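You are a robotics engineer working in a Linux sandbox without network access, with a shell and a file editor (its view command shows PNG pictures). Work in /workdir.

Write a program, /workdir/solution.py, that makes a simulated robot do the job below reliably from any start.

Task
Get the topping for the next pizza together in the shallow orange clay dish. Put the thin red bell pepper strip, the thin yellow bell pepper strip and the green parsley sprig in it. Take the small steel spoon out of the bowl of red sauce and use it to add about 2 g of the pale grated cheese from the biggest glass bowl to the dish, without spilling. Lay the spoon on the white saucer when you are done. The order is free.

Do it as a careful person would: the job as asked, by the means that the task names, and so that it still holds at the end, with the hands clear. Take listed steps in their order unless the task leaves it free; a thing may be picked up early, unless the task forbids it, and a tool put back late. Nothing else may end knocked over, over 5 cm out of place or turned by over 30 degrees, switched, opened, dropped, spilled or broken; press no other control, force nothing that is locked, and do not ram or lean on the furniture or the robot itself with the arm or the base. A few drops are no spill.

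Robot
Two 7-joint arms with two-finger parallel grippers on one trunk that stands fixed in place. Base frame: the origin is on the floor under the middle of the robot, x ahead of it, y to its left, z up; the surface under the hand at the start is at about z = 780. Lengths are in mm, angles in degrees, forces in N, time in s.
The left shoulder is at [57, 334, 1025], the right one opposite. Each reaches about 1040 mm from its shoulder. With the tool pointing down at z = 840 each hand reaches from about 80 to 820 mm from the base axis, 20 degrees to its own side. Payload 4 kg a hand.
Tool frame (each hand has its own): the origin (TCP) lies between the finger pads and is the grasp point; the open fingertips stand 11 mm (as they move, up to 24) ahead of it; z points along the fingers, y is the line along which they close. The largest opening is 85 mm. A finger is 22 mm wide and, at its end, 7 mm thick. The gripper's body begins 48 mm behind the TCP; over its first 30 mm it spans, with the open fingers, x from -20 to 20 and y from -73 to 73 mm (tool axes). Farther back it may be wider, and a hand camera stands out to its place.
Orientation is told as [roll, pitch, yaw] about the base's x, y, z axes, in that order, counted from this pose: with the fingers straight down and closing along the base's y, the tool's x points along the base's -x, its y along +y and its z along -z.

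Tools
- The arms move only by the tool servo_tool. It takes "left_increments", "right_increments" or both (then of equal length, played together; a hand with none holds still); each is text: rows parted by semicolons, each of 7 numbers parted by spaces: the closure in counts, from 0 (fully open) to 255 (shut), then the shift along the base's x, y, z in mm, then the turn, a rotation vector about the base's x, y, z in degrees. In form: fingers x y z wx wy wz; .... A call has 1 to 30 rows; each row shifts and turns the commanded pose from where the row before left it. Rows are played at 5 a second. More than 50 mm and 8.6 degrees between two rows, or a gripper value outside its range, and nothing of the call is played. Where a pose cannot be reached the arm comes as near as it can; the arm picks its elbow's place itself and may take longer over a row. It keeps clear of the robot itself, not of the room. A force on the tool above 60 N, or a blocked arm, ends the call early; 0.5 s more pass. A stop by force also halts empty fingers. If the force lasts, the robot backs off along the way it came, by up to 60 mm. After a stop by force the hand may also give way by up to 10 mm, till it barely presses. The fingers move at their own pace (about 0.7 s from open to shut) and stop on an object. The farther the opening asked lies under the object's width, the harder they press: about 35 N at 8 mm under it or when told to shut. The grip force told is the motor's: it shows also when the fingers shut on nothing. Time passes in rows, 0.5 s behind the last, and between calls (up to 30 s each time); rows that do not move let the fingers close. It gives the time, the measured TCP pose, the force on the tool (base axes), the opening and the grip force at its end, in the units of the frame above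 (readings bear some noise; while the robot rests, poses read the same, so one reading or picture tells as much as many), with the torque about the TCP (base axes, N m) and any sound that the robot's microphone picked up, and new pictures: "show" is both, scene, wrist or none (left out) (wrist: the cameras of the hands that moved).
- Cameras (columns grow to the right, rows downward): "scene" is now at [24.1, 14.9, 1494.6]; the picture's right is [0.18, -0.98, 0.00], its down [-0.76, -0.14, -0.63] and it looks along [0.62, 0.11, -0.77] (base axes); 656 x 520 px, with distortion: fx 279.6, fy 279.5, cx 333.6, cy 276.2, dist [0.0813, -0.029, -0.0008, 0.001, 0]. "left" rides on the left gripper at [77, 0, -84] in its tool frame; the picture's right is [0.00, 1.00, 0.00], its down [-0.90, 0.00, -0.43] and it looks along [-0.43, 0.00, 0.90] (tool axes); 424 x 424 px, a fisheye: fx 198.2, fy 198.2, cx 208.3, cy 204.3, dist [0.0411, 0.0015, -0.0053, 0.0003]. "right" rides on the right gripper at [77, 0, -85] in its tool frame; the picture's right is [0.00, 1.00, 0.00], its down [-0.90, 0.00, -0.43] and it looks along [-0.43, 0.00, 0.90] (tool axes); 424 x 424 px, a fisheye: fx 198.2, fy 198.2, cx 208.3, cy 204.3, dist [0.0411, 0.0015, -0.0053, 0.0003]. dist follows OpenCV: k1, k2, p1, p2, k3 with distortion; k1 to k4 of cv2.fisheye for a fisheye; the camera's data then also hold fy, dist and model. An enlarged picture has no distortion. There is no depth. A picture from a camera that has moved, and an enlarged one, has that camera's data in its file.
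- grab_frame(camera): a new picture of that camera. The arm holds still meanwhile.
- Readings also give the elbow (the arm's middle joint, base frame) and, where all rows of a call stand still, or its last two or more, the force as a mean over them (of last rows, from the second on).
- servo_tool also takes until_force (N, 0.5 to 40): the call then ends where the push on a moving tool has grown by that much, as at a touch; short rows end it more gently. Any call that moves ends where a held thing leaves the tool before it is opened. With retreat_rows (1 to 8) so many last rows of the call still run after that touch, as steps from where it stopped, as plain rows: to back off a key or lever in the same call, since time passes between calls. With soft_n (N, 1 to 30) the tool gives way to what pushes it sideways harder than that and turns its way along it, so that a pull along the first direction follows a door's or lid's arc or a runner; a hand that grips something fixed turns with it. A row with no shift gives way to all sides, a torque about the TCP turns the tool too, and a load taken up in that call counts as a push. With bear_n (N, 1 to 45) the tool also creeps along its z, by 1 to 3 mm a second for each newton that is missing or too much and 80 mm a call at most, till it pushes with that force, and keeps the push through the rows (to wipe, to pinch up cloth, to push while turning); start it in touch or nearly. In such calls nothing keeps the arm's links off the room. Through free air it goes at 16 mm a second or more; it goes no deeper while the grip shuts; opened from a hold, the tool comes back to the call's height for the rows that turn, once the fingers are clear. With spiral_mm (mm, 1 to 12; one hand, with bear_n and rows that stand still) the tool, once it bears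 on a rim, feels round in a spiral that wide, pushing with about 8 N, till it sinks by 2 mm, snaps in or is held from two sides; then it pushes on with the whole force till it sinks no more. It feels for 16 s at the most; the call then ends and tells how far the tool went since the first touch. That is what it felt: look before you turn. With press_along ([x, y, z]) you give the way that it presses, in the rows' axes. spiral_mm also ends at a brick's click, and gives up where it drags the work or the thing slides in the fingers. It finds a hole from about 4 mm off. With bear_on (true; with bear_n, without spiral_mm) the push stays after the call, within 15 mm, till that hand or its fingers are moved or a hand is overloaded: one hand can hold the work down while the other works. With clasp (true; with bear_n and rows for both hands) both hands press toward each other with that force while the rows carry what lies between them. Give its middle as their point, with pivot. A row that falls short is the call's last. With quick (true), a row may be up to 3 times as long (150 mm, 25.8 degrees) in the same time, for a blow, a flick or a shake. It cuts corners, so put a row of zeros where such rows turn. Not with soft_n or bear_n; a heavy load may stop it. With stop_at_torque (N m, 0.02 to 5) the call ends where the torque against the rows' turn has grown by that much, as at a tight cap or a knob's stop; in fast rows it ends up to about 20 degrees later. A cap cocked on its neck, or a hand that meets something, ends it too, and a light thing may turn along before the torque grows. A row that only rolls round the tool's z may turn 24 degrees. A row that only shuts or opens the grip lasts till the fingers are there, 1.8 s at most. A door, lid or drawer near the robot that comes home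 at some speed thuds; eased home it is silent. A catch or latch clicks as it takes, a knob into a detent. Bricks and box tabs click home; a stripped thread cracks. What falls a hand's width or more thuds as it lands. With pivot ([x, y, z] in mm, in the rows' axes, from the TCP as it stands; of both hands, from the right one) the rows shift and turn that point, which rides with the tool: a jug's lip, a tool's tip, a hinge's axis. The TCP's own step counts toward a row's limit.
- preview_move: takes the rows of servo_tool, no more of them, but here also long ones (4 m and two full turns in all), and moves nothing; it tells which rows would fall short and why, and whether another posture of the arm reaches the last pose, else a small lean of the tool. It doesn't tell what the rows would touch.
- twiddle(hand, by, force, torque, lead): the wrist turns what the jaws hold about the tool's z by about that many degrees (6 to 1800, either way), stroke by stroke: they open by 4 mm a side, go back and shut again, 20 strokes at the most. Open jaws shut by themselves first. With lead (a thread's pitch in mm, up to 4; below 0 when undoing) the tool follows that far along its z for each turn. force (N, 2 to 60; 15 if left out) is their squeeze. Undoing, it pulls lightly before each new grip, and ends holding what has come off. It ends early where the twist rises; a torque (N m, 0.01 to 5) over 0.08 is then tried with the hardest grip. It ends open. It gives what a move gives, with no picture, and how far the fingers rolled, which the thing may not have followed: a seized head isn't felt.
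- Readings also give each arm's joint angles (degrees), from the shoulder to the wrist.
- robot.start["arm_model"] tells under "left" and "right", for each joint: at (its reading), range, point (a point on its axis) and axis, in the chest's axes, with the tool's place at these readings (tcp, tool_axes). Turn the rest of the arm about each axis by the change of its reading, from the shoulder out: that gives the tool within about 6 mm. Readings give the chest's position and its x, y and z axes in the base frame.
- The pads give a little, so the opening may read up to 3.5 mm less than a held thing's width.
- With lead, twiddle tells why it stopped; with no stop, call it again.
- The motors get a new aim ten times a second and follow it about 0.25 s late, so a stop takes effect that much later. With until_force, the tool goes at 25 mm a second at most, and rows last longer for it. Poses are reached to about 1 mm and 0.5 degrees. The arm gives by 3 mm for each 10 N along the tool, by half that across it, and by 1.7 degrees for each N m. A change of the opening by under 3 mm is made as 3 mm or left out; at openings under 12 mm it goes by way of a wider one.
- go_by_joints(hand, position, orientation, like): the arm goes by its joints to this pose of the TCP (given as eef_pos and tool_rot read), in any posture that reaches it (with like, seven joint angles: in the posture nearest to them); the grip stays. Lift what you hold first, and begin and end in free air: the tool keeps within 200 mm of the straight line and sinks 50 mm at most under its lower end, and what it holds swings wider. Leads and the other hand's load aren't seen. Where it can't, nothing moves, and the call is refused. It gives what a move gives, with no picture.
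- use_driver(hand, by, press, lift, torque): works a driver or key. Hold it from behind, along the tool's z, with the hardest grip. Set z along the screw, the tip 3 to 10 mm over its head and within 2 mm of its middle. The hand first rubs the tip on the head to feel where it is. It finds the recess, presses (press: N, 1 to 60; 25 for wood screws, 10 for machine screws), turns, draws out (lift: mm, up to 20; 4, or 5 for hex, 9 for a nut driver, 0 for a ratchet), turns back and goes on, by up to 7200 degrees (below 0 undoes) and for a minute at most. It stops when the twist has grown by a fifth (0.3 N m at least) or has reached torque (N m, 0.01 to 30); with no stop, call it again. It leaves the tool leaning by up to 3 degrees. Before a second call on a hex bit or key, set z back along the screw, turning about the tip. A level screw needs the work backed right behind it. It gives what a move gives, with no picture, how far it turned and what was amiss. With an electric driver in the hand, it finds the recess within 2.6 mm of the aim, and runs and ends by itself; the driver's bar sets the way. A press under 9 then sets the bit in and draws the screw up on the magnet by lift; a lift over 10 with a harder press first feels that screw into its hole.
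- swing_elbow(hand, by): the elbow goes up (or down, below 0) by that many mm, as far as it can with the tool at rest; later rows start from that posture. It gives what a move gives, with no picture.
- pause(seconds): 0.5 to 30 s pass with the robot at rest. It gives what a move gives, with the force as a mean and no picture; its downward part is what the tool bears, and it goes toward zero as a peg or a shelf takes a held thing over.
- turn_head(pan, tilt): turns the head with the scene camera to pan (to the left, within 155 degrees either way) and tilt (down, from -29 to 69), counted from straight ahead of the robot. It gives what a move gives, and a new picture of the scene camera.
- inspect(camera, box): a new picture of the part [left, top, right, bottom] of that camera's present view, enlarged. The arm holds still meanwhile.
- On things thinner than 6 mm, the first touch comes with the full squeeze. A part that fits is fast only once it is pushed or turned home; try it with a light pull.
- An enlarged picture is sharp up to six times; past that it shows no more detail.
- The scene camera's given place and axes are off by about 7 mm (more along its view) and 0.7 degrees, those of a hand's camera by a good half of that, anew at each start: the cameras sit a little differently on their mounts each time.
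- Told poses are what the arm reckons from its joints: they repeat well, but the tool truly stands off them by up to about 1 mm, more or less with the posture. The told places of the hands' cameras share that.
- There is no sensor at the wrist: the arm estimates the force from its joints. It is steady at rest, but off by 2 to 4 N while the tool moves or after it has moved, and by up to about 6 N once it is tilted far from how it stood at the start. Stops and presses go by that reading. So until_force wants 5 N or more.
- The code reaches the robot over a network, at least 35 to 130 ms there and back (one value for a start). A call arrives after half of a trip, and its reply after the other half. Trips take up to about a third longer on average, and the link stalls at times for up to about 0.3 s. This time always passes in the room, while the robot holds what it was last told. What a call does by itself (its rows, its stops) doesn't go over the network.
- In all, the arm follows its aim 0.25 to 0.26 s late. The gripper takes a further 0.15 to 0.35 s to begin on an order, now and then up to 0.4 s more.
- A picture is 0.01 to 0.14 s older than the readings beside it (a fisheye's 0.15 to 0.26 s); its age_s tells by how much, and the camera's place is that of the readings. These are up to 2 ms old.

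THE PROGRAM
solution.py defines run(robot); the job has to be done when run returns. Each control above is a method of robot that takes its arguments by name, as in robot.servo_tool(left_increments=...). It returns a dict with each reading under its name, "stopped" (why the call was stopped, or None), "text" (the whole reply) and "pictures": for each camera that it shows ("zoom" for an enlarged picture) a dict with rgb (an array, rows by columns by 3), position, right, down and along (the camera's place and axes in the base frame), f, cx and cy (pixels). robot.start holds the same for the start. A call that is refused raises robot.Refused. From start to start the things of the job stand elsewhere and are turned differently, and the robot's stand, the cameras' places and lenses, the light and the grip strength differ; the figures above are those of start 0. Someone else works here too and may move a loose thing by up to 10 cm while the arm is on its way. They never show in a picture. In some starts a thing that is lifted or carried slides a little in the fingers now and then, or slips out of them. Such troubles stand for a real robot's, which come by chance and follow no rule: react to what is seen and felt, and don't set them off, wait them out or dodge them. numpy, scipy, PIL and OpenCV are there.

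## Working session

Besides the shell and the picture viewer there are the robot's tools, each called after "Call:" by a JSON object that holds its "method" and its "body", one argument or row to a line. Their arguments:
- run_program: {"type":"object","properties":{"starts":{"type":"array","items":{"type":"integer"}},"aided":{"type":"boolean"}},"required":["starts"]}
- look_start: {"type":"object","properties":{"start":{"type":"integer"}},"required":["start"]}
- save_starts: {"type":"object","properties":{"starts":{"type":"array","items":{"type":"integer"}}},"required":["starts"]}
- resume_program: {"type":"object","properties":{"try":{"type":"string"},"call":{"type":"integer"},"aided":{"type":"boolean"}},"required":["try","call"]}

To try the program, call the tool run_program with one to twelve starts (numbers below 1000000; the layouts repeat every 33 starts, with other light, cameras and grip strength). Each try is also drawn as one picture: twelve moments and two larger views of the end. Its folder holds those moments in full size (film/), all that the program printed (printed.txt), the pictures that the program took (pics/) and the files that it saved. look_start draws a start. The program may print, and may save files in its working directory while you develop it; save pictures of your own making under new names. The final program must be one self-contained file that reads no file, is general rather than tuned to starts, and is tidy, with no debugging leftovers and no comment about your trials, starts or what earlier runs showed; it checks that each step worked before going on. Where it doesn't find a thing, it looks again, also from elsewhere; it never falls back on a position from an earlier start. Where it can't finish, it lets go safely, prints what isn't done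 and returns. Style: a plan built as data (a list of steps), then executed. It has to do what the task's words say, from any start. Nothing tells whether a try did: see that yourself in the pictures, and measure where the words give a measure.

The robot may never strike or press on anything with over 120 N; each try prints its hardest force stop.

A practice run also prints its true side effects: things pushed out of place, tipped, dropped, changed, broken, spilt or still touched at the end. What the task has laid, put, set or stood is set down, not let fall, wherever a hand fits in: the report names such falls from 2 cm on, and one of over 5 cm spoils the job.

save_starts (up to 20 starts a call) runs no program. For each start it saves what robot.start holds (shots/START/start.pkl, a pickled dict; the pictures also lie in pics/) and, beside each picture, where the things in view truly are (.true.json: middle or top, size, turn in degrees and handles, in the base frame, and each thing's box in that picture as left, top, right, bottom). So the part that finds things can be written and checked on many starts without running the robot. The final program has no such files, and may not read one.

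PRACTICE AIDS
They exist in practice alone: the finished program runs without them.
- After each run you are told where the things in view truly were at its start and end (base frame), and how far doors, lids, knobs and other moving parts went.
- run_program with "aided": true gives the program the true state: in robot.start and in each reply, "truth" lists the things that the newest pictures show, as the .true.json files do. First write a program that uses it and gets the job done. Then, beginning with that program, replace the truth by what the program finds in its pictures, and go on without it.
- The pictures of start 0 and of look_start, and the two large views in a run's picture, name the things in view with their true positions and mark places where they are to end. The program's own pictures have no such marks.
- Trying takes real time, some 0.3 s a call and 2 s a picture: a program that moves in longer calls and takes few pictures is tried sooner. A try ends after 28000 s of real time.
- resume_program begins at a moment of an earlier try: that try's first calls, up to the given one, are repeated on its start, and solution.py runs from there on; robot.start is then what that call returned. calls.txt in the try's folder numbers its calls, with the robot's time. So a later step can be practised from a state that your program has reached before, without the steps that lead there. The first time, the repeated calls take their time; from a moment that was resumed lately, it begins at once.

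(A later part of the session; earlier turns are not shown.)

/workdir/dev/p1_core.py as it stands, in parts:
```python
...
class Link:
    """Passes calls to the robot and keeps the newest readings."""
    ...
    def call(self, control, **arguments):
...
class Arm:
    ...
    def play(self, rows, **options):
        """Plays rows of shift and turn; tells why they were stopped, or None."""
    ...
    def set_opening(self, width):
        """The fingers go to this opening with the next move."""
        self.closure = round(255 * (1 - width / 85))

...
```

```bash
cd /workdir && cat dev/p2_view.py dev/p2_find.py dev/p2_spoon.py
```

```text
# ---------------------------------------------------------------- pictures

class View:
    """A picture and the camera that took it."""

    def __init__(self, picture, shift=np.zeros(3)):
        self.picture = picture
        self.camera = Pose(np.array(picture["position"]) + shift,
                           np.array([picture["right"], picture["down"], picture["along"]]).T)

    def project(self, points):
        picture, k = self.picture, self.picture.get("dist")
        x, y, z = np.moveaxis(self.camera.to_tool(points), -1, 0)
        if picture.get("model") == "fisheye":
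            side = np.hypot(x, y) + 1e-9
            scale = np.polyval([k[3], 0, k[2], 0, k[1], 0, k[0], 0, 1, 0], np.arctan2(side, z)) / side
        else:
            scale = 1 / np.maximum(z, 1e-6)
            if k is not None:
                scale = scale * np.polyval([k[4], k[1], k[0], 1], (x * x + y * y) * scale ** 2)
        return np.stack([picture["cx"] + picture["f"] * x * scale,
                         picture["cy"] + picture.get("fy", picture["f"]) * y * scale], -1)

    def sample(self, points):
        """The CIELAB colours seen at a grid of points, and which of the points are in the picture."""
        pixels = self.project(points).clip(-9, 9999).astype(np.float32)
        rgb = self.picture["rgb"]
        seen = np.all((pixels >= 0) & (pixels <= np.array(rgb.shape[1::-1]) - 1), axis=-1)
        colours = cv2.remap(rgb, pixels, None, cv2.INTER_LINEAR, borderMode=cv2.BORDER_REPLICATE)
        return cv2.cvtColor(colours.astype(np.float32) / 255, cv2.COLOR_RGB2Lab), seen


class Chart:
    """A square of a plane as a view shows it; the plane is level unless axes are given."""

    def __init__(self, view, middle, reach, cell=1.0, axes=np.eye(3)):
        steps = np.arange(-round(reach / cell), round(reach / cell) + 1) * cell
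        self.cell = cell
        self.offsets = np.stack(np.meshgrid(steps, steps, indexing="ij"), -1)
        self.points = middle + self.offsets @ axes.T[:2]
        lab, self.seen = view.sample(self.points)
        self.light, self.red, self.yellow = np.moveaxis(lab, -1, 0)
        self.chroma = np.hypot(self.red, self.yellow)
        self.hue = np.degrees(np.arctan2(self.yellow, self.red))

    def blurred(self, image, width):
        return cv2.GaussianBlur(image, (0, 0), width / self.cell)


# ---------------------------------------------------------------- finding things

def ramp(value, zero, one):
    return np.clip((value - zero) / (one - zero), 0, 1)


def hued(chart, low, high):
    return ramp(chart.hue, low - 3, low + 1) * ramp(chart.hue, high + 3, high - 1)


def clay_tint(chart):
    return hued(chart, 45, 80) * ramp(chart.light + chart.chroma, 80, 100) * ramp(chart.chroma, 16, 24)


def china_tint(chart):
    return ramp(chart.light, 62, 78) * ramp(chart.chroma, 16, 11)


def cheese_tint(chart):
    return ramp(chart.light, 45, 62) * ramp(chart.yellow - chart.red, 9, 16) * ramp(chart.chroma, 42, 33) \
        * hued(chart, 85, 150)


def sauce_tint(chart):
    grain = cv2.GaussianBlur(np.abs(chart.light - chart.blurred(chart.light, 4)), (0, 0), 2 / chart.cell)
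    return hued(chart, 36, 47) * ramp(chart.chroma, 40, 52) * ramp(grain, 4, 1)


VESSEL_FIT = 0.42


@dataclass(eq=False)
class Vessel:
    """A round vessel, known by a disc of one tint: its own face or what it holds."""
    name: str
    radius: float
    rim: float
    floor: float
    disc_radius: float
    disc_height: float
    tint: callable
    place: np.ndarray = None

    @property
    def bottom(self):
        return at_height(self.place, self.floor)

    def spot(self, view, middle, reach):
        """Takes its place from the view; tells whether it is there to be seen."""
        place, fit = self.find(view, middle, reach)
        if fit > VESSEL_FIT:
            self.place = place
        return fit > VESSEL_FIT

    def find(self, view, middle, reach):
        """The middle of the best disc within reach of a point, and how well it fits, up to 1."""
        for cell in (3.0, 1.0):
            chart = Chart(view, at_height(middle, self.disc_height), reach + self.disc_radius + 16, cell)
            span = round((self.disc_radius + 15) / cell)
            beyond = np.hypot(*np.mgrid[-span:span + 1, -span:span + 1]) * cell - self.disc_radius
            inside, ring = ramp(beyond, 0, -cell), ramp(beyond, 0, cell) * (beyond < 14)
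            edge = inside * (beyond > -14)
            kernel = (inside / inside.sum() + edge / edge.sum()) / 2 - ring / ring.sum()
            fit = cv2.filter2D((self.tint(chart) * chart.seen).astype(np.float32), -1, kernel)
            fit[np.abs(chart.offsets).max(-1) > reach] = 0
            middle, reach = chart.points[np.unravel_index(fit.argmax(), fit.shape)], 5
        return middle, fit.max()


def make_vessels():
    return (Vessel("clay dish", 84, 806, 785, 83, 805, clay_tint),
            Vessel("saucer", 70, 797, 784, 69, 796, china_tint),
            Vessel("cheese bowl", 56, 833, 813, 46, 814, cheese_tint),
            Vessel("sauce bowl", 43, 818, 797, 31, 797, sauce_tint))


PAD = 6.9
FINGERTIP_EDGE = np.array([9.7, 0.0, 23.4])


def find_camera_shift(view, tool, opening):
    """How far a hand's camera sits from its told place, by the fingertips before a plain ground."""
    camera = tool.to_tool(view.camera.position)
    sight = (FINGERTIP_EDGE - camera) / np.linalg.norm(FINGERTIP_EDGE - camera)
    across = np.cross([0, 1, 0], sight)
    chart = Chart(view, tool.to_base(FINGERTIP_EDGE), 32, 0.125, tool.axes @ np.c_[across, [0, 1, 0], sight])
    lab = np.dstack([chart.light, chart.red, chart.yellow])
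    ground = np.median(lab[chart.seen & (chart.offsets[..., 0] > 12)], axis=0)
    fingers = (np.linalg.norm(lab - ground, axis=-1) > 32) & chart.seen & (np.abs(chart.offsets[..., 0]) < 15)
    rows = np.flatnonzero(fingers.sum(1) * chart.cell > 8)
    if len(rows) < 20:
        return None
    sideways = chart.offsets[rows[-12:-6]][fingers[rows[-12:-6]]][:, 1]
    left, right = sideways[sideways < sideways.mean()], sideways[sideways > sideways.mean()]
    scale = (opening + PAD) / (right.mean() - left.mean())
    edge = FINGERTIP_EDGE + across * chart.offsets[rows[-1], 0, 0] + [0, (left.mean() + right.mean()) / 2, 0]
    shift = FINGERTIP_EDGE - scale * (edge - camera) - camera
    return shift if np.linalg.norm(shift) < 25 else None


@dataclass
class Sighting:
    place: np.ndarray
    azimuth: float
    fit: float


@dataclass(eq=False)
class Morsel:
    """A small thing of one strong colour, with the openings at which it is met and held."""
    name: str
    hues: tuple
    tint: tuple
    length: float
    width: float
    height: float
    opening: float
    grips: tuple
    mirrors_clay: bool = False

    def find(self, view, middle, reach):
        """What looks like it within reach of a point of the ground, the best first."""
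        chart = Chart(view, middle + UP * self.height / 2, reach + 25, 0.5)
        strength = (self.tint[0] * chart.red + self.tint[1] * chart.yellow) * hued(chart, *self.hues) * chart.seen
        tinted = strength > np.maximum(1, cv2.dilate(strength.astype(np.float32), np.ones((61, 61))) / 2)
        whole = cv2.morphologyEx(tinted.astype(np.uint8), cv2.MORPH_CLOSE, np.ones((7, 7)))
        crowd = cv2.boxFilter(whole.astype(np.float32), -1, (121, 121), normalize=False)
        _, labels, boxes, centres = cv2.connectedComponentsWithStats(whole)
        sightings = []
        for label in np.flatnonzero(boxes[1:, cv2.CC_STAT_AREA] * chart.cell ** 2 > 30) + 1:
            spots = chart.points[labels == label][:, :2]
            across, along = np.linalg.eigh(np.cov(spots.T))[1].T
            extent = np.percentile(spots @ np.c_[along, across], [1, 99], axis=0)
            place = at_height(np.c_[along, across] @ extent.mean(0), middle[2])
            misfit = np.log((np.ptp(extent, axis=0) + chart.cell) / [self.length, self.width + 1]) / [0.4, 0.55]
            alone = min(1, len(spots) / max(1, crowd[int(centres[label, 1]), int(centres[label, 0])]))
            if np.abs(place - middle).max() < reach:
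                sightings.append(Sighting(place, bearing(along), alone * math.exp(-misfit @ misfit / 2)))
        return sorted(sightings, key=lambda sighting: -sighting.fit)


def make_morsels():
    return (Morsel("red pepper strip", (10, 52), (0.059, -0.035), 23, 6, 5, 20, (3.5,), mirrors_clay=True),
            Morsel("yellow pepper strip", (65, 113), (-0.036, 0.036), 32, 6, 5, 20, (3.5,)),
            Morsel("parsley sprig", (113, 160), (-0.055, 0), 19, 16, 8, 32, (14, 11, 8)))


HANDLE_PITCH = 24.0
HANDLE_END_HEIGHT = 830.0
HANDLE_END_RADIUS = 63.0
SHRED_AREA = 46.0

# The handle is held by its faces, at 36 degrees to the fingers: the spoon's axes and bowl in the tool frame.
SPOON_IN_HAND = turn_by([0, -54, 0]) @ turn_by([-90, 0, 0])
SPOON_BOWL = np.array([42.8, -7.5, 75.6])
SPOON_TIP = 17.0


def spoon_axes(azimuth, pitch, roll=0.0):
    """x runs from the handle's end down toward the spoon's bowl, which opens toward z."""
    return turn_by(UP * azimuth) @ turn_by([0, pitch, 0]) @ turn_by([roll, 0, 0])


def find_handle(view, guesses, reach):
    """The end of a handle that sticks out of a bowl: a grey stripe near one of the guesses."""
    best = None
    for guess in guesses:
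        chart = Chart(view, guess.place, reach + 32, 0.5, spoon_axes(guess.azimuth, HANDLE_PITCH))
        grey = chart.blurred(0.3 * chart.light - chart.red - 0.5 * chart.yellow, 0.5)
        stripe = ramp(grey - np.maximum(np.roll(grey, 13, 1), np.roll(grey, -13, 1)), 0, 12) * chart.seen
        along, across = np.mgrid[-60:61, -12:13] * chart.cell
        weight = np.exp(-(across / 2.5) ** 2) * np.where(along < 0, -1.0 * (along > -6), 1 + (along < 6))
        fit = cv2.filter2D(stripe.astype(np.float32), -1, weight / weight[weight > 0].sum())
        fit[np.abs(chart.offsets).max(-1) > reach] = 0
        if best is None or fit.max() > best.fit:
            sight = chart.points[np.unravel_index(fit.argmax(), fit.shape)] - view.camera.position
            end = view.camera.position + sight * (HANDLE_END_HEIGHT - view.camera.position[2]) / sight[2]
            best = Sighting(end, guess.azimuth, fit.max())
    return best


def measure_slide(view, tool):
    """How far the held spoon's red tip stands beyond its place in a fresh grip."""
    chart = Chart(view, tool.to_base(SPOON_BOWL), 40, 0.5, tool.axes @ SPOON_IN_HAND[:, (0, 2, 1)])
    red = (hued(chart, 15, 48) * ramp(chart.chroma, 24, 36) > 0.5) & (np.abs(chart.offsets[..., 1]) < 10)
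    _, labels, boxes, _ = cv2.connectedComponentsWithStats(red.astype(np.uint8))
    if len(boxes) < 2 or boxes[1:, cv2.CC_STAT_AREA].max() * chart.cell ** 2 < 40:
        return None
    return chart.offsets[labels == boxes[1:, cv2.CC_STAT_AREA].argmax() + 1][:, 0].max() - SPOON_TIP


def contrast_to_clay(view, dish):
    """A chart of the dish, and how the colour at each of its points differs from the bare clay's."""
    chart = Chart(view, dish.bottom + 2 * UP, 70, 0.33)
    lab = chart.blurred(np.dstack([chart.light, chart.red, chart.yellow]), 0.4)
    clay = cv2.medianBlur(np.clip(lab * 2 + 20, 0, 255).astype(np.uint8), 151) / 2 - 10
    return chart, (lab - clay) * (np.linalg.norm(chart.offsets, axis=-1, keepdims=True) < 64)


def shows_dark_strip(view, dish):
    """A red strip on its side mirrors the clay, and shows only as a darker bar."""
    chart, contrast = contrast_to_clay(view, dish)
    darker = np.clip(contrast @ [-0.7, 1, 0], -12, 12).astype(np.float32)
    offsets = np.moveaxis(np.mgrid[-30:31, -30:31], 0, -1) * chart.cell
    bars = ((np.abs(offsets @ turn_by(UP * azimuth)[:2, :2]) < (9, 2)).all(-1) for azimuth in range(0, 180, 15))
    return max(cv2.filter2D(darker, -1, bar / bar.sum()).max() for bar in bars) > 7.5


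def count_shreds(view, dish):
    """How many shreds of cheese lie in the dish, by the pale patches on the clay."""
    chart, contrast = contrast_to_clay(view, dish)
    paler = contrast @ [0.5, -1, -0.5]
    pale = paler > np.maximum(9, cv2.dilate(paler, np.ones((15, 15))) / 2)
    areas = cv2.connectedComponentsWithStats(pale.astype(np.uint8))[2][1:, cv2.CC_STAT_AREA] * chart.cell ** 2
    return int(np.round(areas / SHRED_AREA + 0.1).sum())


def gauge_load(empty, loaded, bowl):
    """About how many shreds lie on the spoon's bowl, from views before and after scooping."""
    before, after = (Chart(view, bowl, 45, 0.5) for view in (empty, loaded))
    sauce = before.blurred((hued(before, 20, 55) * ramp(before.chroma, 40, 50)).astype(np.float32), 8)
    sauce[np.abs(before.offsets).max(-1) > 18] = 0
    near = np.linalg.norm(before.offsets - before.offsets[np.unravel_index(sauce.argmax(), sauce.shape)], axis=-1) < 26
    was_pale, is_pale = ((chart.light > 60) & (chart.red < 12) for chart in (before, after))
    new = near & is_pale & ~cv2.dilate(was_pale.astype(np.uint8), np.ones((3, 3))).astype(bool)
    area = cv2.morphologyEx(new.astype(np.uint8), cv2.MORPH_OPEN, np.ones((4, 4))).sum() * after.cell ** 2
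    return round(area / SHRED_AREA + (area / 190) ** 2)


def shows_spoon(view, saucer):
    """Whether the spoon's bowl, red with sauce, lies well inside the saucer."""
    chart = Chart(view, saucer.bottom, saucer.radius)
    inside = np.linalg.norm(chart.offsets, axis=-1) < saucer.radius - 15
    return (hued(chart, 15, 60) * (chart.red > 12) * inside).sum() * chart.cell ** 2 > 300
```

```bash
cd /workdir && cat dev/x_log.py build.sh lg.sh ed.py; ls runs | tail -30
```

```text
# ---- development logging
import pickle, traceback
_T={}; _D=[]; _W=[None]; _LOG=[]
def _t(): return _W[0].link.readings.get('time_s')
def log(*a): _LOG.append(f'{_t():6.1f} '+' '.join(str(x) for x in a))
def _r(v): return np.round(v,1).tolist()
_TN={'clay dish':'clay dish','saucer':'saucer','cheese bowl':'grated cheese bowl','sauce bowl':'pizza sauce bowl','red pepper strip':'bell pepper strip23','yellow pepper strip':'bell pepper strip32','parsley sprig':'parsley sprig',"spoon's bowl":'small spoon'}
def _err(name,p):
    t=_T.get(_TN[name]); return _r((np.array(p)-t['centre'])[:2]) if t else None
def _upd(r):
    for t in r.get('truth') or []:
        if 'centre' in t and 'size' in t:
            n=t['name']+(str(int(t['size'][0])) if 'strip' in t['name'] else '')
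            if n in _T and n!='small spoon' and distance(t['centre'],np.array(_T[n]['centre']))>3 and abs(t['centre'][2]-_T[n]['centre'][2])<2 and t['centre'][2]<812: log('MOVED',n,_T[n]['centre'],t['centre'])
            _T[n]=t
def _wrap(owner,name,after):
    f=getattr(owner,name) if not isinstance(owner,dict) else owner[name]
    def g(*a,**k):
        r=f(*a,**k); after(r,*a,**k); return r
    owner.__setitem__(name,g) if isinstance(owner,dict) else setattr(owner,name,g)
def _keep(tag,view,**k): _D.append(dict(tag=tag,pic=view.picture,shift=view.camera.position-view.picture['position'],truth=dict(_T),t=_t(),**k))
_wrap(Link,'call',lambda r,*a,**k:(_upd(r), a[1]=='go_by_joints' and log('JOINTS',k['hand'],np.round(r[k['hand']+'_joint angles']),np.round(k['like'])), r.get('stopped') and log('stopped:',r['stopped'][:110])))
def _cam(v): return 'hand' if v.camera.position[2]<1300 else 'head'
_wrap(Vessel,'find',lambda r,s,v,m,reach:log('V',s.name,_cam(v),round(r[1],2),'err',_err(s.name,r[0]),'at',_r(r[0][:2])))
def _h(r,v,g,reach):
    t=_T.get('small spoon'); e=t and _r((r.place-np.array(t['centre'])-spoon_axes(t['yaw']-180,t['tilt'])@[-47.5,0,5])@spoon_axes(r.azimuth,0))
    log('H',_cam(v),round(r.fit,2),r.azimuth,'err',e,'at',_r(r.place)); _keep('handle',v,found=r.place)
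_wrap(globals(),'find_handle',_h)
_wrap(globals(),'count_shreds',lambda r,v,d:(log('COUNT',r),_keep('count',v,n=r,place=d.place)))
_wrap(globals(),'shows_spoon',lambda r,v,d:(log('SPOON SHOWS',r),_keep('saucer',v,place=d.place)))
def _ms(r,v,P):
    t=_T.get('small spoon'); log('SLIDE',r,'w',_W[0].left.width,'true',t and _r((P.to_tool(t['centre'])-[24,-5,49.7])@SPOON_IN_HAND))
_wrap(globals(),'measure_slide',_ms)
_wrap(globals(),'shows_dark_strip',lambda r,*a:log('DARK',r))
_wrap(globals(),'gauge_load',lambda r,e,l,b:(log('LOAD',r),_keep('empty',e,bowl=b),_keep('load',l,n=r,bowl=b)))
_wrap(globals(),'find_camera_shift',lambda r,*a:log('CAM',None if r is None else _r(r)))
_wrap(Morsel,'find',lambda r,s,v,m,reach:(log('M',s.name,_cam(v),[(round(x.fit,2),_r(x.place[:2]),round(x.azimuth),_err(s.name,x.place)) for x in r[:2] if x.fit>.15]),_keep('morsel',v,name=s.name,middle=m,reach=reach) if reach<200 else None))
def _g(r,a,w): log('grip',a.side,w,'->',a.width,a._reading('grip_force'),'z',a.pose.position[2])
_wrap(Arm,'grip',_g)
_sc=Spoon._scoop
def _scoop(s,az,wanted):
    log('SCOOP az',az,'wanted',wanted,'depth',round(float(np.clip(0.8*wanted-2.5+s.extra_depth,-3,7)),1))
    return _sc(s,az,wanted)
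Spoon._scoop=_scoop
_wrap(Gatherer,'_best_grasp',lambda r,s,si,arms:log('G',r[0].side,'az',round(bearing(r[1].axes[:,0])),'room',round(r[0].room([r[1]])),'clear',round(s._clearance(r[1]))))
_wrap(Gatherer,'_way',lambda r,*a:log('WAY',[np.round(p).astype(int).tolist() for p in r]))
_co=carry_out
def carry_out(step,work):
    _W[0]=work; _upd(work.link.readings); log('==',step.task); return _co(step,work)
_Sb=Setback.__init__
def _sb(s,*a): _Sb(s,*a); log('SETBACK',*a)
Setback.__init__=_sb
_run=run
def run(robot):
    try: _run(robot)
    except Exception: print(traceback.format_exc()[-900:])
    finally:
        open('log.txt','w').write('\n'.join(_LOG)+'\n'); pickle.dump(_D,open('data.pkl','wb'))
        print('time',_t(),'counts',[d['n'] for d in _D if d['tag']=='count'],'loads',[d['n'] for d in _D if d['tag']=='load'])
#!/bin/bash
# build.sh [extra files in dev/]
cd /workdir/dev && cat p1_core.py p2_view.py p2_find.py p2_spoon.py p3_job.py "$@" > ../solution.py && python -m py_compile ../solution.py && wc -l ../solution.py
#!/bin/bash
# lg.sh run from to : log lines without routine head lines
awk -v a=${2:-0} -v b=${3:-9999} '$1>=a && $1<=b' runs/$1/log.txt | grep -v -E ' V .* head 0\.[6-9]|\[\]$' | sed 's/np.float32//g' | cut -c1-${4:-170}
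class Ed:
    def __init__(s,p): s.p='/workdir/dev/'+p; s.s=open(s.p).read()
    def __call__(s,a,b):
        assert s.s.count(a)==1,(s.s.count(a),a); s.s=s.s.replace(a,b); open(s.p,'w').write(s.s)
019_start9
020_start0
020_start3
021_start1
021_start4
021_start6
022_start0
022_start9
023_start2
023_start3
023_start5
023_start7
023_start8
023_start9
025_start0
025_start1
026_start10
026_start2
026_start3
026_start4
026_start6
026_start9
027_start11
027_start12
027_start17
027_start4
027_start42
027_start5
027_start7
027_start8
```

```bash
cd /workdir && sed -n 180,200p runs/027_start12/calls.txt | cut -c1-260; ./lg.sh 027_start12 245 290; ls runs/027_start12 runs/027_start12/pics | head -30; cat dev/base.py dev/x_common.py
```

```text
180 251.9 s inspect
181 252.1 s inspect
182 256.0 s servo_tool
183 256.1 s grab_frame
184 257.2 s servo_tool
185 257.3 s grab_frame
186 258.1 s servo_tool
187 259.9 s servo_tool
188 262.0 s servo_tool
189 264.2 s servo_tool
190 265.1 s servo_tool
191 266.3 s servo_tool
192 267.2 s servo_tool
193 268.8 s servo_tool
194 274.4 s servo_tool
195 274.5 s grab_frame
196 275.4 s servo_tool
197 277.0 s servo_tool
198 278.2 s servo_tool
199 279.1 s servo_tool
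200 280.7 s servo_tool
 250.0 M yellow pepper strip head [(0.92, [533.1, -120.6], 136, [2.1, 0.4])]
 250.0 == put the parsley sprig in the dish
 251.3 M parsley sprig head [(0.97, [424.9, -241.0], 161, [-1.1, -3.0])]
 251.3 G right az 161 room 27 clear 27
 256.0 M parsley sprig hand [(0.96, [424.0, -240.9], 162, [-2.0, -2.9])]
 256.0 G right az 162 room 27 clear 27
 257.2 M parsley sprig hand [(0.96, [423.6, -239.9], 164, [-2.4, -1.9])]
 265.1 stopped: stopped in row 1 (right hand): the held thing left the tool; the commanded pose is now the measured one
 265.1 grip right 14 -> 13.3 0.4 z 804.4
 267.2 grip right 11 -> 12.9 7.7 z 804.5
 267.2 WAY [[424, -240, 823], [490, -190, 823], [530, -160, 823]]
 274.4 V clay dish hand 0.86 err [2.0, -1.0] at [542.0, -141.0]
 279.1 grip right 28 -> 27.9 0.0 z 816.6
 287.8 JOINTS right [-58.  19. -42.  88.  13.  78. 136.] [-60.  19. -43.  88.  13.  78. 135.]
 287.8 M parsley sprig head [(0.96, [532.9, -158.6], -168, [2.9, -0.6])]
runs/027_start12:
calls.txt
data.pkl
film
film.png
log.txt
pics
printed.txt
solution.py

runs/027_start12/pics:
000_left.json
000_left.png
000_right.json
000_right.png
000_scene.json
000_scene.png
006_scene.json
006_scene.png
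007_scene.json
007_scene.png
009_right.json
009_right.png
012_right.json
012_right.png
014_right.json
014_right.png
015_zoom.json
015_zoom.png
017_right.json
import math, json, pickle
import numpy as np, cv2
from scipy.spatial.transform import Rotation as Rot
R0=np.diag([-1.,1.,-1.])
def Rz(a): return Rot.from_euler('z',a,degrees=True).as_matrix()
def Ry(a): return Rot.from_euler('y',a,degrees=True).as_matrix()
def Rx(a): return Rot.from_euler('x',a,degrees=True).as_matrix()
class B:
    def __init__(s,robot):
        s.r=robot; s.last=robot.start; s.g={'left':0,'right':0}; s.n=0
    def pose(s,h):
        return np.array(s.last[h+'_eef_pos'],float), Rot.from_euler('xyz',s.last[h+'_tool_rot'],degrees=True).as_matrix()@R0
    def rows(s,h,rows,**k):
        for i in range(0,len(rows),30):
            t=';'.join('%d %.2f %.2f %.2f %.3f %.3f %.3f'%tuple(r) for r in rows[i:i+30])
            s.last=s.r.servo_tool(**{h+'_increments':t},**k)
            if s.last['stopped']: print('STOPPED',s.last['stopped']); break
        return s.last
    def go(s,h,p,R=None,step=35,turn=7,hold=0,**k):
        p0,Ra=s.pose(h)
        R=Ra if R is None else R
        d=np.array(p,float)-p0; w=Rot.from_matrix(R@Ra.T).as_rotvec(degrees=True)
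        n=max(1,math.ceil(np.linalg.norm(d)/step),math.ceil(np.linalg.norm(w)/turn))
        return s.rows(h,[[s.g[h],*(d/n),*(w/n)]]*n+[[s.g[h],0,0,0,0,0,0]]*hold,**k)
    def grip(s,h,c,n=1,**k):
        s.g[h]=c
        return s.rows(h,[[c,0,0,0,0,0,0]]*n,**k)
    def say(s,h,tag=''):
        L=s.last
        print(tag,'t',L['time_s'],L[h+'_eef_pos'],L[h+'_tool_rot'],'F',L[h+'_contact_force'],'w',L[h+'_grip_width'],'gf',L[h+'_grip_force'],'J',L[h+'_joint angles'],L['stopped'])
    def truth(s,name,L=None):
        return [t for t in (L or s.r.start)['truth'] if t['name']==name and 'centre' in t]
def project(c,P):
    d=np.atleast_2d(np.array(P,float))-c['position']
    x,y,z=d@c['right'],d@c['down'],d@c['along']
    m=c.get('model'); k=c.get('dist')
    if m=='fisheye':
        r=np.hypot(x,y)+1e-9; t=np.arctan2(r,z); td=t*(1+k[0]*t**2+k[1]*t**4+k[2]*t**6+k[3]*t**8)
        a,b=x/r*td,y/r*td
    else:
        a,b=x/z,y/z
        if k is not None:
            r2=a*a+b*b; f=1+k[0]*r2+k[1]*r2**2+k[4]*r2**3
            a,b=a*f+2*k[2]*a*b+k[3]*(r2+2*a*a),b*f+k[2]*(r2+2*b*b)+2*k[3]*a*b
    return np.stack([c['cx']+c['f']*a,c['cy']+c.get('fy',c['f'])*b],-1)
def zoom(b,cam,c,P,half):
    u,v=project(c,P)[0]
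    return b.r.inspect(camera=cam,box=[int(u-half),int(v-half),int(u+half),int(v+half)])
def lean(az,a):
    """tool x along azimuth az (horizontal), fingers leaning forward by a"""
    u=np.array([math.cos(math.radians(az)),math.sin(math.radians(az)),0]); up=np.array([0,0,1.])
    c,s=math.cos(math.radians(a)),math.sin(math.radians(a))
    z=-up*c+u*s; x=u*c+up*s
    return np.stack([x,np.cross(z,x),z],1)
def rpy(R): return list(Rot.from_matrix(R@R0.T).as_euler('xyz',degrees=True))
C_TOOL=np.array([31.5,0,72.7])
def spoon_pose(c,az,h,z,t):
    R=lean(az,54-t); u=lean(az,0)[:,0]
    return np.array([c[0],c[1],0])+u*h+[0,0,z]-R@C_TOOL,R
def path(b,h,poses,step=6,turn=3,**k):
    p0,Ra=b.pose(h); rows=[]
    for p,R in poses:
        d=np.array(p,float)-p0; w=Rot.from_matrix(R@Ra.T).as_rotvec(degrees=True)
        n=max(1,math.ceil(np.linalg.norm(d)/step),math.ceil(np.linalg.norm(w)/turn))
        rows+=[[b.g[h],*(d/n),*(w/n)]]*n; p0,Ra=p,R
    return b.rows(h,rows,**k)
def spoonzoom(b): return b.r.inspect(camera='left',box=[168,140,248,220])

# ---- experiment helpers
C_TOOL=np.array([31.5,0,72.7])
def project(c,P):
    d=np.atleast_2d(np.array(P,float))-c['position']
    x,y,z=d@c['right'],d@c['down'],d@c['along']
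    m=c.get('model'); k=c.get('dist')
    if m=='fisheye':
        r=np.hypot(x,y)+1e-9; t=np.arctan2(r,z); td=t*(1+k[0]*t**2+k[1]*t**4+k[2]*t**6+k[3]*t**8)
        a,b=x/r*td,y/r*td
    else:
        a,b=x/z,y/z
        if k is not None:
            r2=a*a+b*b; f=1+k[0]*r2+k[1]*r2**2+k[4]*r2**3
            a,b=a*f+2*k[2]*a*b+k[3]*(r2+2*a*a),b*f+k[2]*(r2+2*b*b)+2*k[3]*a*b
    return np.stack([c['cx']+c['f']*a,c['cy']+c.get('fy',c['f'])*b],-1)
def xzoom(L,cam,c,P,half):
    u,v=project(c,P)[0]
    return L.call('inspect',camera=cam,box=[int(u-half),int(v-half),int(u+half),int(v+half)])
def sp(c,az,h,z,t,roll=0): return Pose.placing(C_TOOL,at_height(c,z)+h*heading(az),tool_axes(az,54-t,roll))
def say(A,tag=''):
    L=A.link.readings; h=A.side
    print(tag,'t',L['time_s'],L[h+'_eef_pos'],L[h+'_tool_rot'],'F',L[h+'_contact_force'],'w',L[h+'_grip_width'],'gf',L[h+'_grip_force'],'J',np.round(L[h+'_joint angles']).astype(int).tolist())
class Truth(dict):
    def upd(s,r):
        for t in r.get('truth') or []:
            if 'centre' in t and 'size' in t:
                n=t['name']+(str(int(t['size'][0])) if 'strip' in t['name'] else '')
                if n in s and np.linalg.norm(np.array(t['centre'])-s[n]['centre'])>3 and n!='small spoon' and max(t['centre'][2],s[n]['centre'][2])<t['foot_top_z'][1]+1 and abs(t['centre'][2]-s[n]['centre'][2])<2: print('MOVED',n,s[n]['centre'],t['centre'],r.get('time_s'))
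                s[n]=t
        return r
def xgrasp(L,A,T):
    az=-54; u=heading(az); R=tool_axes(az,30); A.set_opening(28)
    for k in range(2):
        end=at_height(T['pizza sauce bowl']['centre'],0)+[-36.4,50.9,830.7]
        g=Pose.placing(np.array([0,0,24.]),end+16*u+[0,0,-10.7],R)
        if k==0: A.move(A.pose.at_height(1000),g.shifted(-110*R[:,2]).at_height(1000))
        A.move(g.shifted(-(110,50)[k]*R[:,2]),show='wrist'); T.upd(L.readings)
    A.move(g.shifted(-20*R[:,2]),step=10); A.feel(g,5,8); A.grip(0); say(A,'grip')
    A.move(g.shifted(25*UP),step=5); A.move(g.shifted(110*UP),step=15)
```

```bash
cd /workdir && grep -h -A6 "== put the parsley" runs/02[5-7]*/log.txt >/dev/null; for r in runs/02[5-7]*; do echo $r; awk '/== put the parsley/{f=1} f&&/grip|stopped|SETBACK/' $r/log.txt | cut -c1-130; done
```

```text
runs/025_start0
 295.7 grip left 14 -> 16.0 4.2 z 803.9
 307.6 grip left 28 -> 28.0 0.1 z 818.0
runs/025_start1
 252.8 stopped: stopped in row 9 (right hand): the force on the tool changed by as much as was asked; the commanded pose now l
 255.8 grip right 14 -> 15.6 3.3 z 804.1
 265.3 grip right 28 -> 28.1 0.0 z 817.2
runs/026_start10
 420.7 stopped: stopped in row 8 (right hand): the force on the tool changed by as much as was asked; the commanded pose now l
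 423.6 grip right 14 -> 15.2 2.4 z 804.5
 435.8 grip right 28 -> 27.5 0.0 z 816.8
runs/026_start2
 227.3 grip left 14 -> 16.0 5.8 z 805.0
 238.9 grip left 28 -> 28.0 0.2 z 818.1
runs/026_start3
 251.0 stopped: stopped in row 8 (right hand): the force on the tool changed by as much as was asked; the commanded pose now l
 253.9 grip right 14 -> 15.7 5.0 z 804.6
 263.9 grip right 28 -> 28.0 0.1 z 817.5
runs/026_start4
runs/026_start6
 225.4 stopped: stopped in row 8 (right hand): the force on the tool changed by as much as was asked; the commanded pose now l
 228.5 grip right 14 -> 16.1 3.9 z 804.3
 238.6 grip right 28 -> 28.3 0.0 z 817.4
runs/026_start9
 484.9 grip left 14 -> 15.3 4.4 z 804.8
 494.5 grip left 28 -> 27.5 0.1 z 817.4
runs/027_start11
 248.1 stopped: stopped in row 2 (right hand): the held thing left the tool; the commanded pose is now the measured one
 248.1 grip right 14 -> 14.3 2.0 z 804.0
 258.5 grip right 28 -> 27.9 0.1 z 816.4
runs/027_start12
 265.1 stopped: stopped in row 1 (right hand): the held thing left the tool; the commanded pose is now the measured one
 265.1 grip right 14 -> 13.3 0.4 z 804.4
 267.2 grip right 11 -> 12.9 7.7 z 804.5
 279.1 grip right 28 -> 27.9 0.0 z 816.6
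runs/027_start17
 282.6 grip right 14 -> 17.2 5.5 z 804.3
 293.5 grip right 28 -> 28.4 0.1 z 817.7
runs/027_start4
 308.1 stopped: stopped in row 2 (right hand): the held thing left the tool; the commanded pose is now the measured one
 308.1 grip right 14 -> 14.0 0.0 z 805.5
 310.3 grip right 11 -> 13.2 4.9 z 805.6
 321.5 grip right 28 -> 27.6 0.1 z 816.8
runs/027_start42
 279.7 grip left 14 -> 15.6 2.9 z 804.5
 289.1 grip left 28 -> 27.7 0.1 z 817.3
runs/027_start5
 273.5 grip left 14 -> 15.6 3.5 z 804.0
 282.9 grip left 28 -> 28.0 0.0 z 817.3
runs/027_start7
 311.9 grip right 14 -> 17.7 14.9 z 804.2
 322.6 grip right 28 -> 28.5 0.0 z 817.2
runs/027_start8
 286.1 stopped: stopped in row 9 (left hand): the force on the tool changed by as much as was asked; the commanded pose now li
 289.1 stopped: stopped in row 2 (left hand): the held thing left the tool; the commanded pose is now the measured one
 289.1 grip left 14 -> 22.3 1.7 z 804.3
 290.7 SETBACK it did not come along
 316.5 grip left 14 -> 14.8 1.0 z 804.4
 319.1 grip left 11 -> 13.9 15.2 z 804.5
 329.1 grip left 28 -> 27.5 0.1 z 817.3
```

```bash
cd /workdir && cat > dev/e20.py <<'EOF'

def show(A,tag):
    L=A.link.readings; h=A.side
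    print(tag,'t',L['time_s'],L[h+'_eef_pos'],'F',L[h+'_contact_force'],'w',L[h+'_grip_width'],'gf',L[h+'_grip_force'],L.get('stopped') and L['stopped'][:70])
    print('   ',[{k:v for k,v in t.items() if k not in('box',)} for t in L.get('truth') or [] if 'parsley' in t['name']][:2])
def zz(A):
    A.link.call('inspect',camera=A.side,box=[168,165,248,245])
def run(robot):
    L=Link(robot); A=Arm(L,SIDE); A.set_opening(32); show(A,'start'); zz(A)
    for w in ASKS:
        A.set_opening(w); A.play(np.zeros((1,6)),show='wrist'); show(A,f'ask {w}')
        A.play(np.zeros((2,6)),show='wrist'); show(A,'  settle'); zz(A)
    A.play([[0,0,5,0,0,0]]*4,show='wrist'); show(A,'lift'); zz(A)
EOF
cat dev/p1_core.py > solution.py; echo "SIDE='right'; ASKS=[14]" >> solution.py; cat dev/e20.py >> solution.py
```

```text
(no output)
```

Call:
{"method": "resume_program", "body": {
  "try": "027_start12",
  "call": 188,
  "aided": true
}}

```text
start 12: the program ran to its end; ended at 267 s after 6 calls; force stops 0; side effects: parsley broken; parsley is still touched; picture: runs/028_start12/film.png
truly, at the start (base frame, mm): bell pepper strip middle [326.0, 74.0, 782.0], turned 74.0 degrees; clay dish middle [540.0, -140.0, 793.0], turned -90.0 degrees; bell pepper strip middle [382.0, -232.0, 782.0], turned -168.0 degrees; parsley sprig middle [426.0, -238.0, 784.0], turned 19.0 degrees; small spoon middle [468.0, -324.0, 806.0], turned 126.0 degrees; grated cheese bowl middle [473.0, 71.0, 807.0], turned -44.0 degrees; saucer top [389.0, 375.0, 784.0], turned 77.0 degrees; pizza sauce bowl middle [480.0, -340.0, 799.0], turned 90.0 degrees; sweetcorn bowl middle [655.0, -306.0, 799.0], turned -90.0 degrees; diced tomato bowl middle [671.0, -228.0, 799.0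], turned -90.0 degrees; saucer middle [389.0, 375.0, 788.0], turned 77.0 degrees; chilli flake bowl middle [723.0, 18.0, 795.0], turned -90.0 degrees; olive bowl middle [778.0, -255.0, 803.0], turned -90.0 degrees; bread slice middle [726.0, -476.0, 813.0]; bread slice middle [744.0, -458.0, 800.0]; serving board middle [764.0, -444.0, 788.0], turned -61.0 degrees
truly, at the end (base frame, mm): bell pepper strip middle [531.0, -121.0, 787.0], turned 136.0 degrees; clay dish middle [540.0, -140.0, 793.0], turned -90.0 degrees; bell pepper strip middle [568.0, -142.0, 787.0], turned -44.0 degrees; parsley sprig middle [425.0, -239.0, 804.0], turned 30.0 degrees; small spoon middle [379.0, 388.0, 791.0], turned 139.0 degrees; grated cheese bowl middle [473.0, 71.0, 807.0], turned -44.0 degrees; saucer top [389.0, 375.0, 784.0], turned 77.0 degrees; pizza sauce bowl middle [481.0, -340.0, 799.0], turned 89.0 degrees; sweetcorn bowl middle [655.0, -306.0, 799.0], turned -90.0 degrees; diced tomato bowl middle [671.0, -228.0, 799.0], turned -90.0 degrees; saucer middle [389.0, 375.0, 788.0], turned 77.0 degrees; olive bowl middle [778.0, -255.0, 803.0], turned -90.0 degrees; bread slice middle [726.0, -476.0, 813.0]; serving board middle [764.0, -444.0, 788.0], turned -61.0 degrees; bread slice middle [744.0, -458.0, 800.0]; pizza seasoning bowl middle [780.0, -85.0, 795.0], turned -90.0 degrees
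start t 262.0 [424.5, -239.8, 803.4] F [-2.2, -2.5, 4.0] w 32.3 gf 0.2 None
    [{'name': 'parsley sprig', 'centre': [426.0, -238.0, 784.0], 'size': [16.0, 18.0, 8.0], 'yaw': 19.0, 'tilt': 0, 'foot_top_z': [780.0, 788.0]}]
ask 14 t 265.1 [424.6, -239.2, 804.1] F [-1.2, -1.9, 0.0] w 13.6 gf 1.3 stopped in row 1 (right hand): the held thing left the tool; the comma
    [{'name': 'parsley sprig', 'centre': [426.0, -239.0, 784.0], 'size': [16.0, 18.0, 8.0], 'yaw': 30.0, 'tilt': 1, 'foot_top_z': [780.0, 788.0]}]
  settle t 265.7 [424.7, -239.2, 804.1] F [-1.2, -1.9, -0.8] w 13.6 gf 1.2 stopped in row 1 (right hand): the held thing left the tool; the comma
    [{'name': 'parsley sprig', 'centre': [426.0, -239.0, 784.0], 'size': [16.0, 18.0, 8.0], 'yaw': 30.0, 'tilt': 1, 'foot_top_z': [780.0, 788.0]}]
lift t 267.2 [424.4, -239.4, 824.4] F [-1.3, -2.0, -1.2] w 13.6 gf 0.9 None
    [{'name': 'parsley sprig', 'centre': [425.0, -239.0, 804.0], 'size': [16.0, 18.0, 8.0], 'yaw': 30.0, 'tilt': 1, 'foot_top_z': [800.0, 808.0]}]
```

```bash
cd /workdir && cat runs/028_start12/calls.txt | tail -12; cat dev/p1_core.py > solution.py; echo "SIDE='right'; ASKS=[]" >> solution.py; cat dev/e20.py >> solution.py; ls runs/028_start12/pics
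```

```text
183 256.1 s grab_frame
184 257.2 s servo_tool
185 257.3 s grab_frame
186 258.1 s servo_tool
187 259.9 s servo_tool
188 262.0 s servo_tool
189 262.1 s inspect
190 265.1 s servo_tool
191 265.7 s servo_tool
192 265.8 s inspect
193 267.2 s servo_tool
194 267.2 s inspect
221_zoom.json
221_zoom.png
222_right.json
222_right.png
223_right.json
223_right.png
224_zoom.json
224_zoom.png
225_right.json
225_right.png
226_zoom.json
226_zoom.png
```

Call:
{"method": "resume_program", "body": {
  "try": "027_start12",
  "call": 188,
  "aided": true
}}

```text
start 12: the program ran to its end; ended at 264 s after 3 calls; force stops 0; side effects: none; picture: runs/029_start12/film.png
truly, at the start (base frame, mm): bell pepper strip middle [326.0, 74.0, 782.0], turned 74.0 degrees; clay dish middle [540.0, -140.0, 793.0], turned -90.0 degrees; bell pepper strip middle [382.0, -232.0, 782.0], turned -168.0 degrees; parsley sprig middle [426.0, -238.0, 784.0], turned 19.0 degrees; small spoon middle [468.0, -324.0, 806.0], turned 126.0 degrees; grated cheese bowl middle [473.0, 71.0, 807.0], turned -44.0 degrees; saucer top [389.0, 375.0, 784.0], turned 77.0 degrees; pizza sauce bowl middle [480.0, -340.0, 799.0], turned 90.0 degrees; sweetcorn bowl middle [655.0, -306.0, 799.0], turned -90.0 degrees; diced tomato bowl middle [671.0, -228.0, 799.0], turned -90.0 degrees; saucer middle [389.0, 375.0, 788.0], turned 77.0 degrees; chilli flake bowl middle [723.0, 18.0, 795.0], turned -90.0 degrees; olive bowl middle [778.0, -255.0, 803.0], turned -90.0 degrees; bread slice middle [726.0, -476.0, 813.0]; bread slice middle [744.0, -458.0, 800.0]; serving board middle [764.0, -444.0, 788.0], turned -61.0 degrees
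truly, at the end (base frame, mm): bell pepper strip middle [531.0, -121.0, 787.0], turned 136.0 degrees; clay dish middle [540.0, -140.0, 793.0], turned -90.0 degrees; parsley sprig middle [426.0, -238.0, 784.0], turned 19.0 degrees; small spoon middle [379.0, 388.0, 791.0], turned 139.0 degrees; grated cheese bowl middle [473.0, 71.0, 807.0], turned -44.0 degrees; saucer top [389.0, 375.0, 784.0], turned 77.0 degrees; pizza sauce bowl middle [481.0, -340.0, 799.0], turned 89.0 degrees; sweetcorn bowl middle [655.0, -306.0, 799.0], turned -90.0 degrees; diced tomato bowl middle [671.0, -228.0, 799.0], turned -90.0 degrees; saucer middle [389.0, 375.0, 788.0], turned 77.0 degrees; olive bowl middle [778.0, -255.0, 803.0], turned -90.0 degrees; bread slice middle [726.0, -476.0, 813.0]; serving board middle [764.0, -444.0, 788.0], turned -61.0 degrees; pizza seasoning bowl middle [780.0, -85.0, 795.0], turned -90.0 degrees; chilli flake bowl middle [723.0, 18.0, 795.0], turned -90.0 degrees; oregano bowl middle [785.0, -23.0, 795.0], turned -90.0 degrees
start t 262.0 [424.5, -239.8, 803.4] F [-2.2, -2.5, 4.0] w 32.3 gf 0.2 None
    [{'name': 'parsley sprig', 'centre': [426.0, -238.0, 784.0], 'size': [16.0, 18.0, 8.0], 'yaw': 19.0, 'tilt': 0, 'foot_top_z': [780.0, 788.0]}]
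lift t 263.5 [424.4, -240.1, 820.8] F [-1.6, -1.2, -1.3] w 32.0 gf 0.0 None
    [{'name': 'parsley sprig', 'centre': [426.0, -238.0, 784.0], 'size': [16.0, 18.0, 8.0], 'yaw': 19.0, 'tilt': 0, 'foot_top_z': [780.0, 788.0]}]
```

```bash
cd /workdir && python -c "
from PIL import Image
ims=[Image.open(f'runs/028_start12/pics/{n}_zoom.png').convert('RGB').resize((520,520)) for n in (221,224,226)]
m=Image.new('RGB',(1560,520))
for i,im in enumerate(ims): m.paste(im,(520*i,0))
m.save('/tmp/m.png')"
```

```text
(no output)
```

View /tmp/m.png

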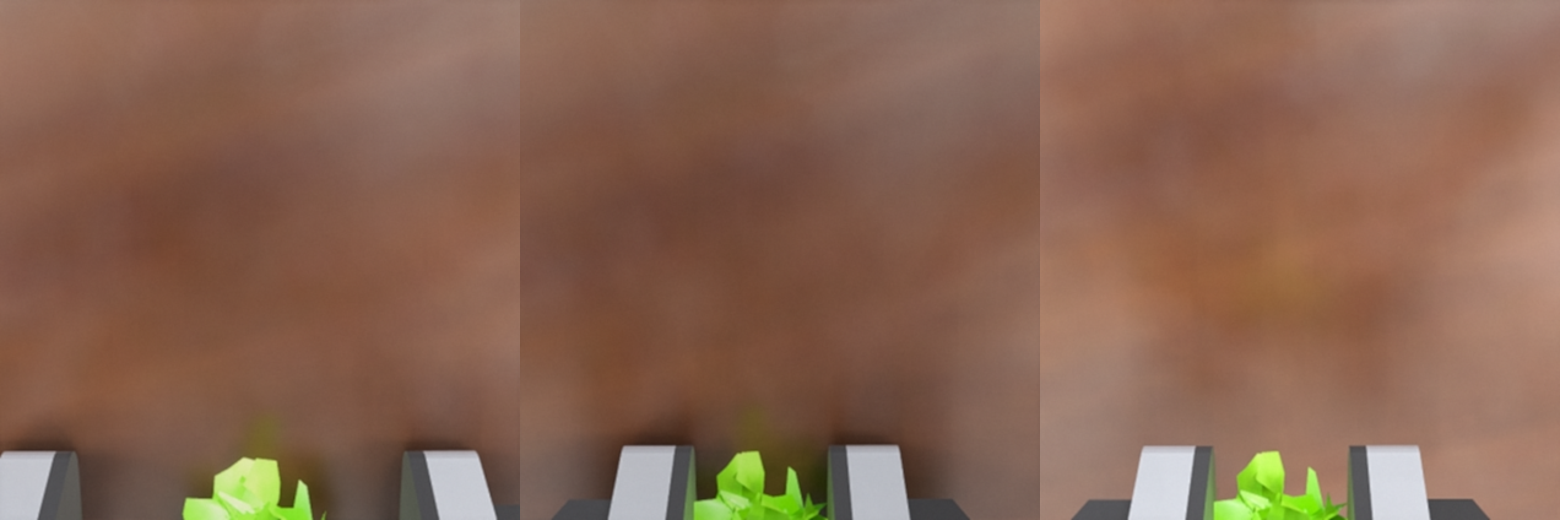

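```bash
cd /workdir && sed -i 's/box=\[168,165,248,245\]/box=[168,215,248,295]/' dev/e20.py; cat dev/p1_core.py > solution.py; echo "SIDE='right'; ASKS=[26,23,20,17,14]" >> solution.py; cat dev/e20.py >> solution.py
```

```text
(no output)
```

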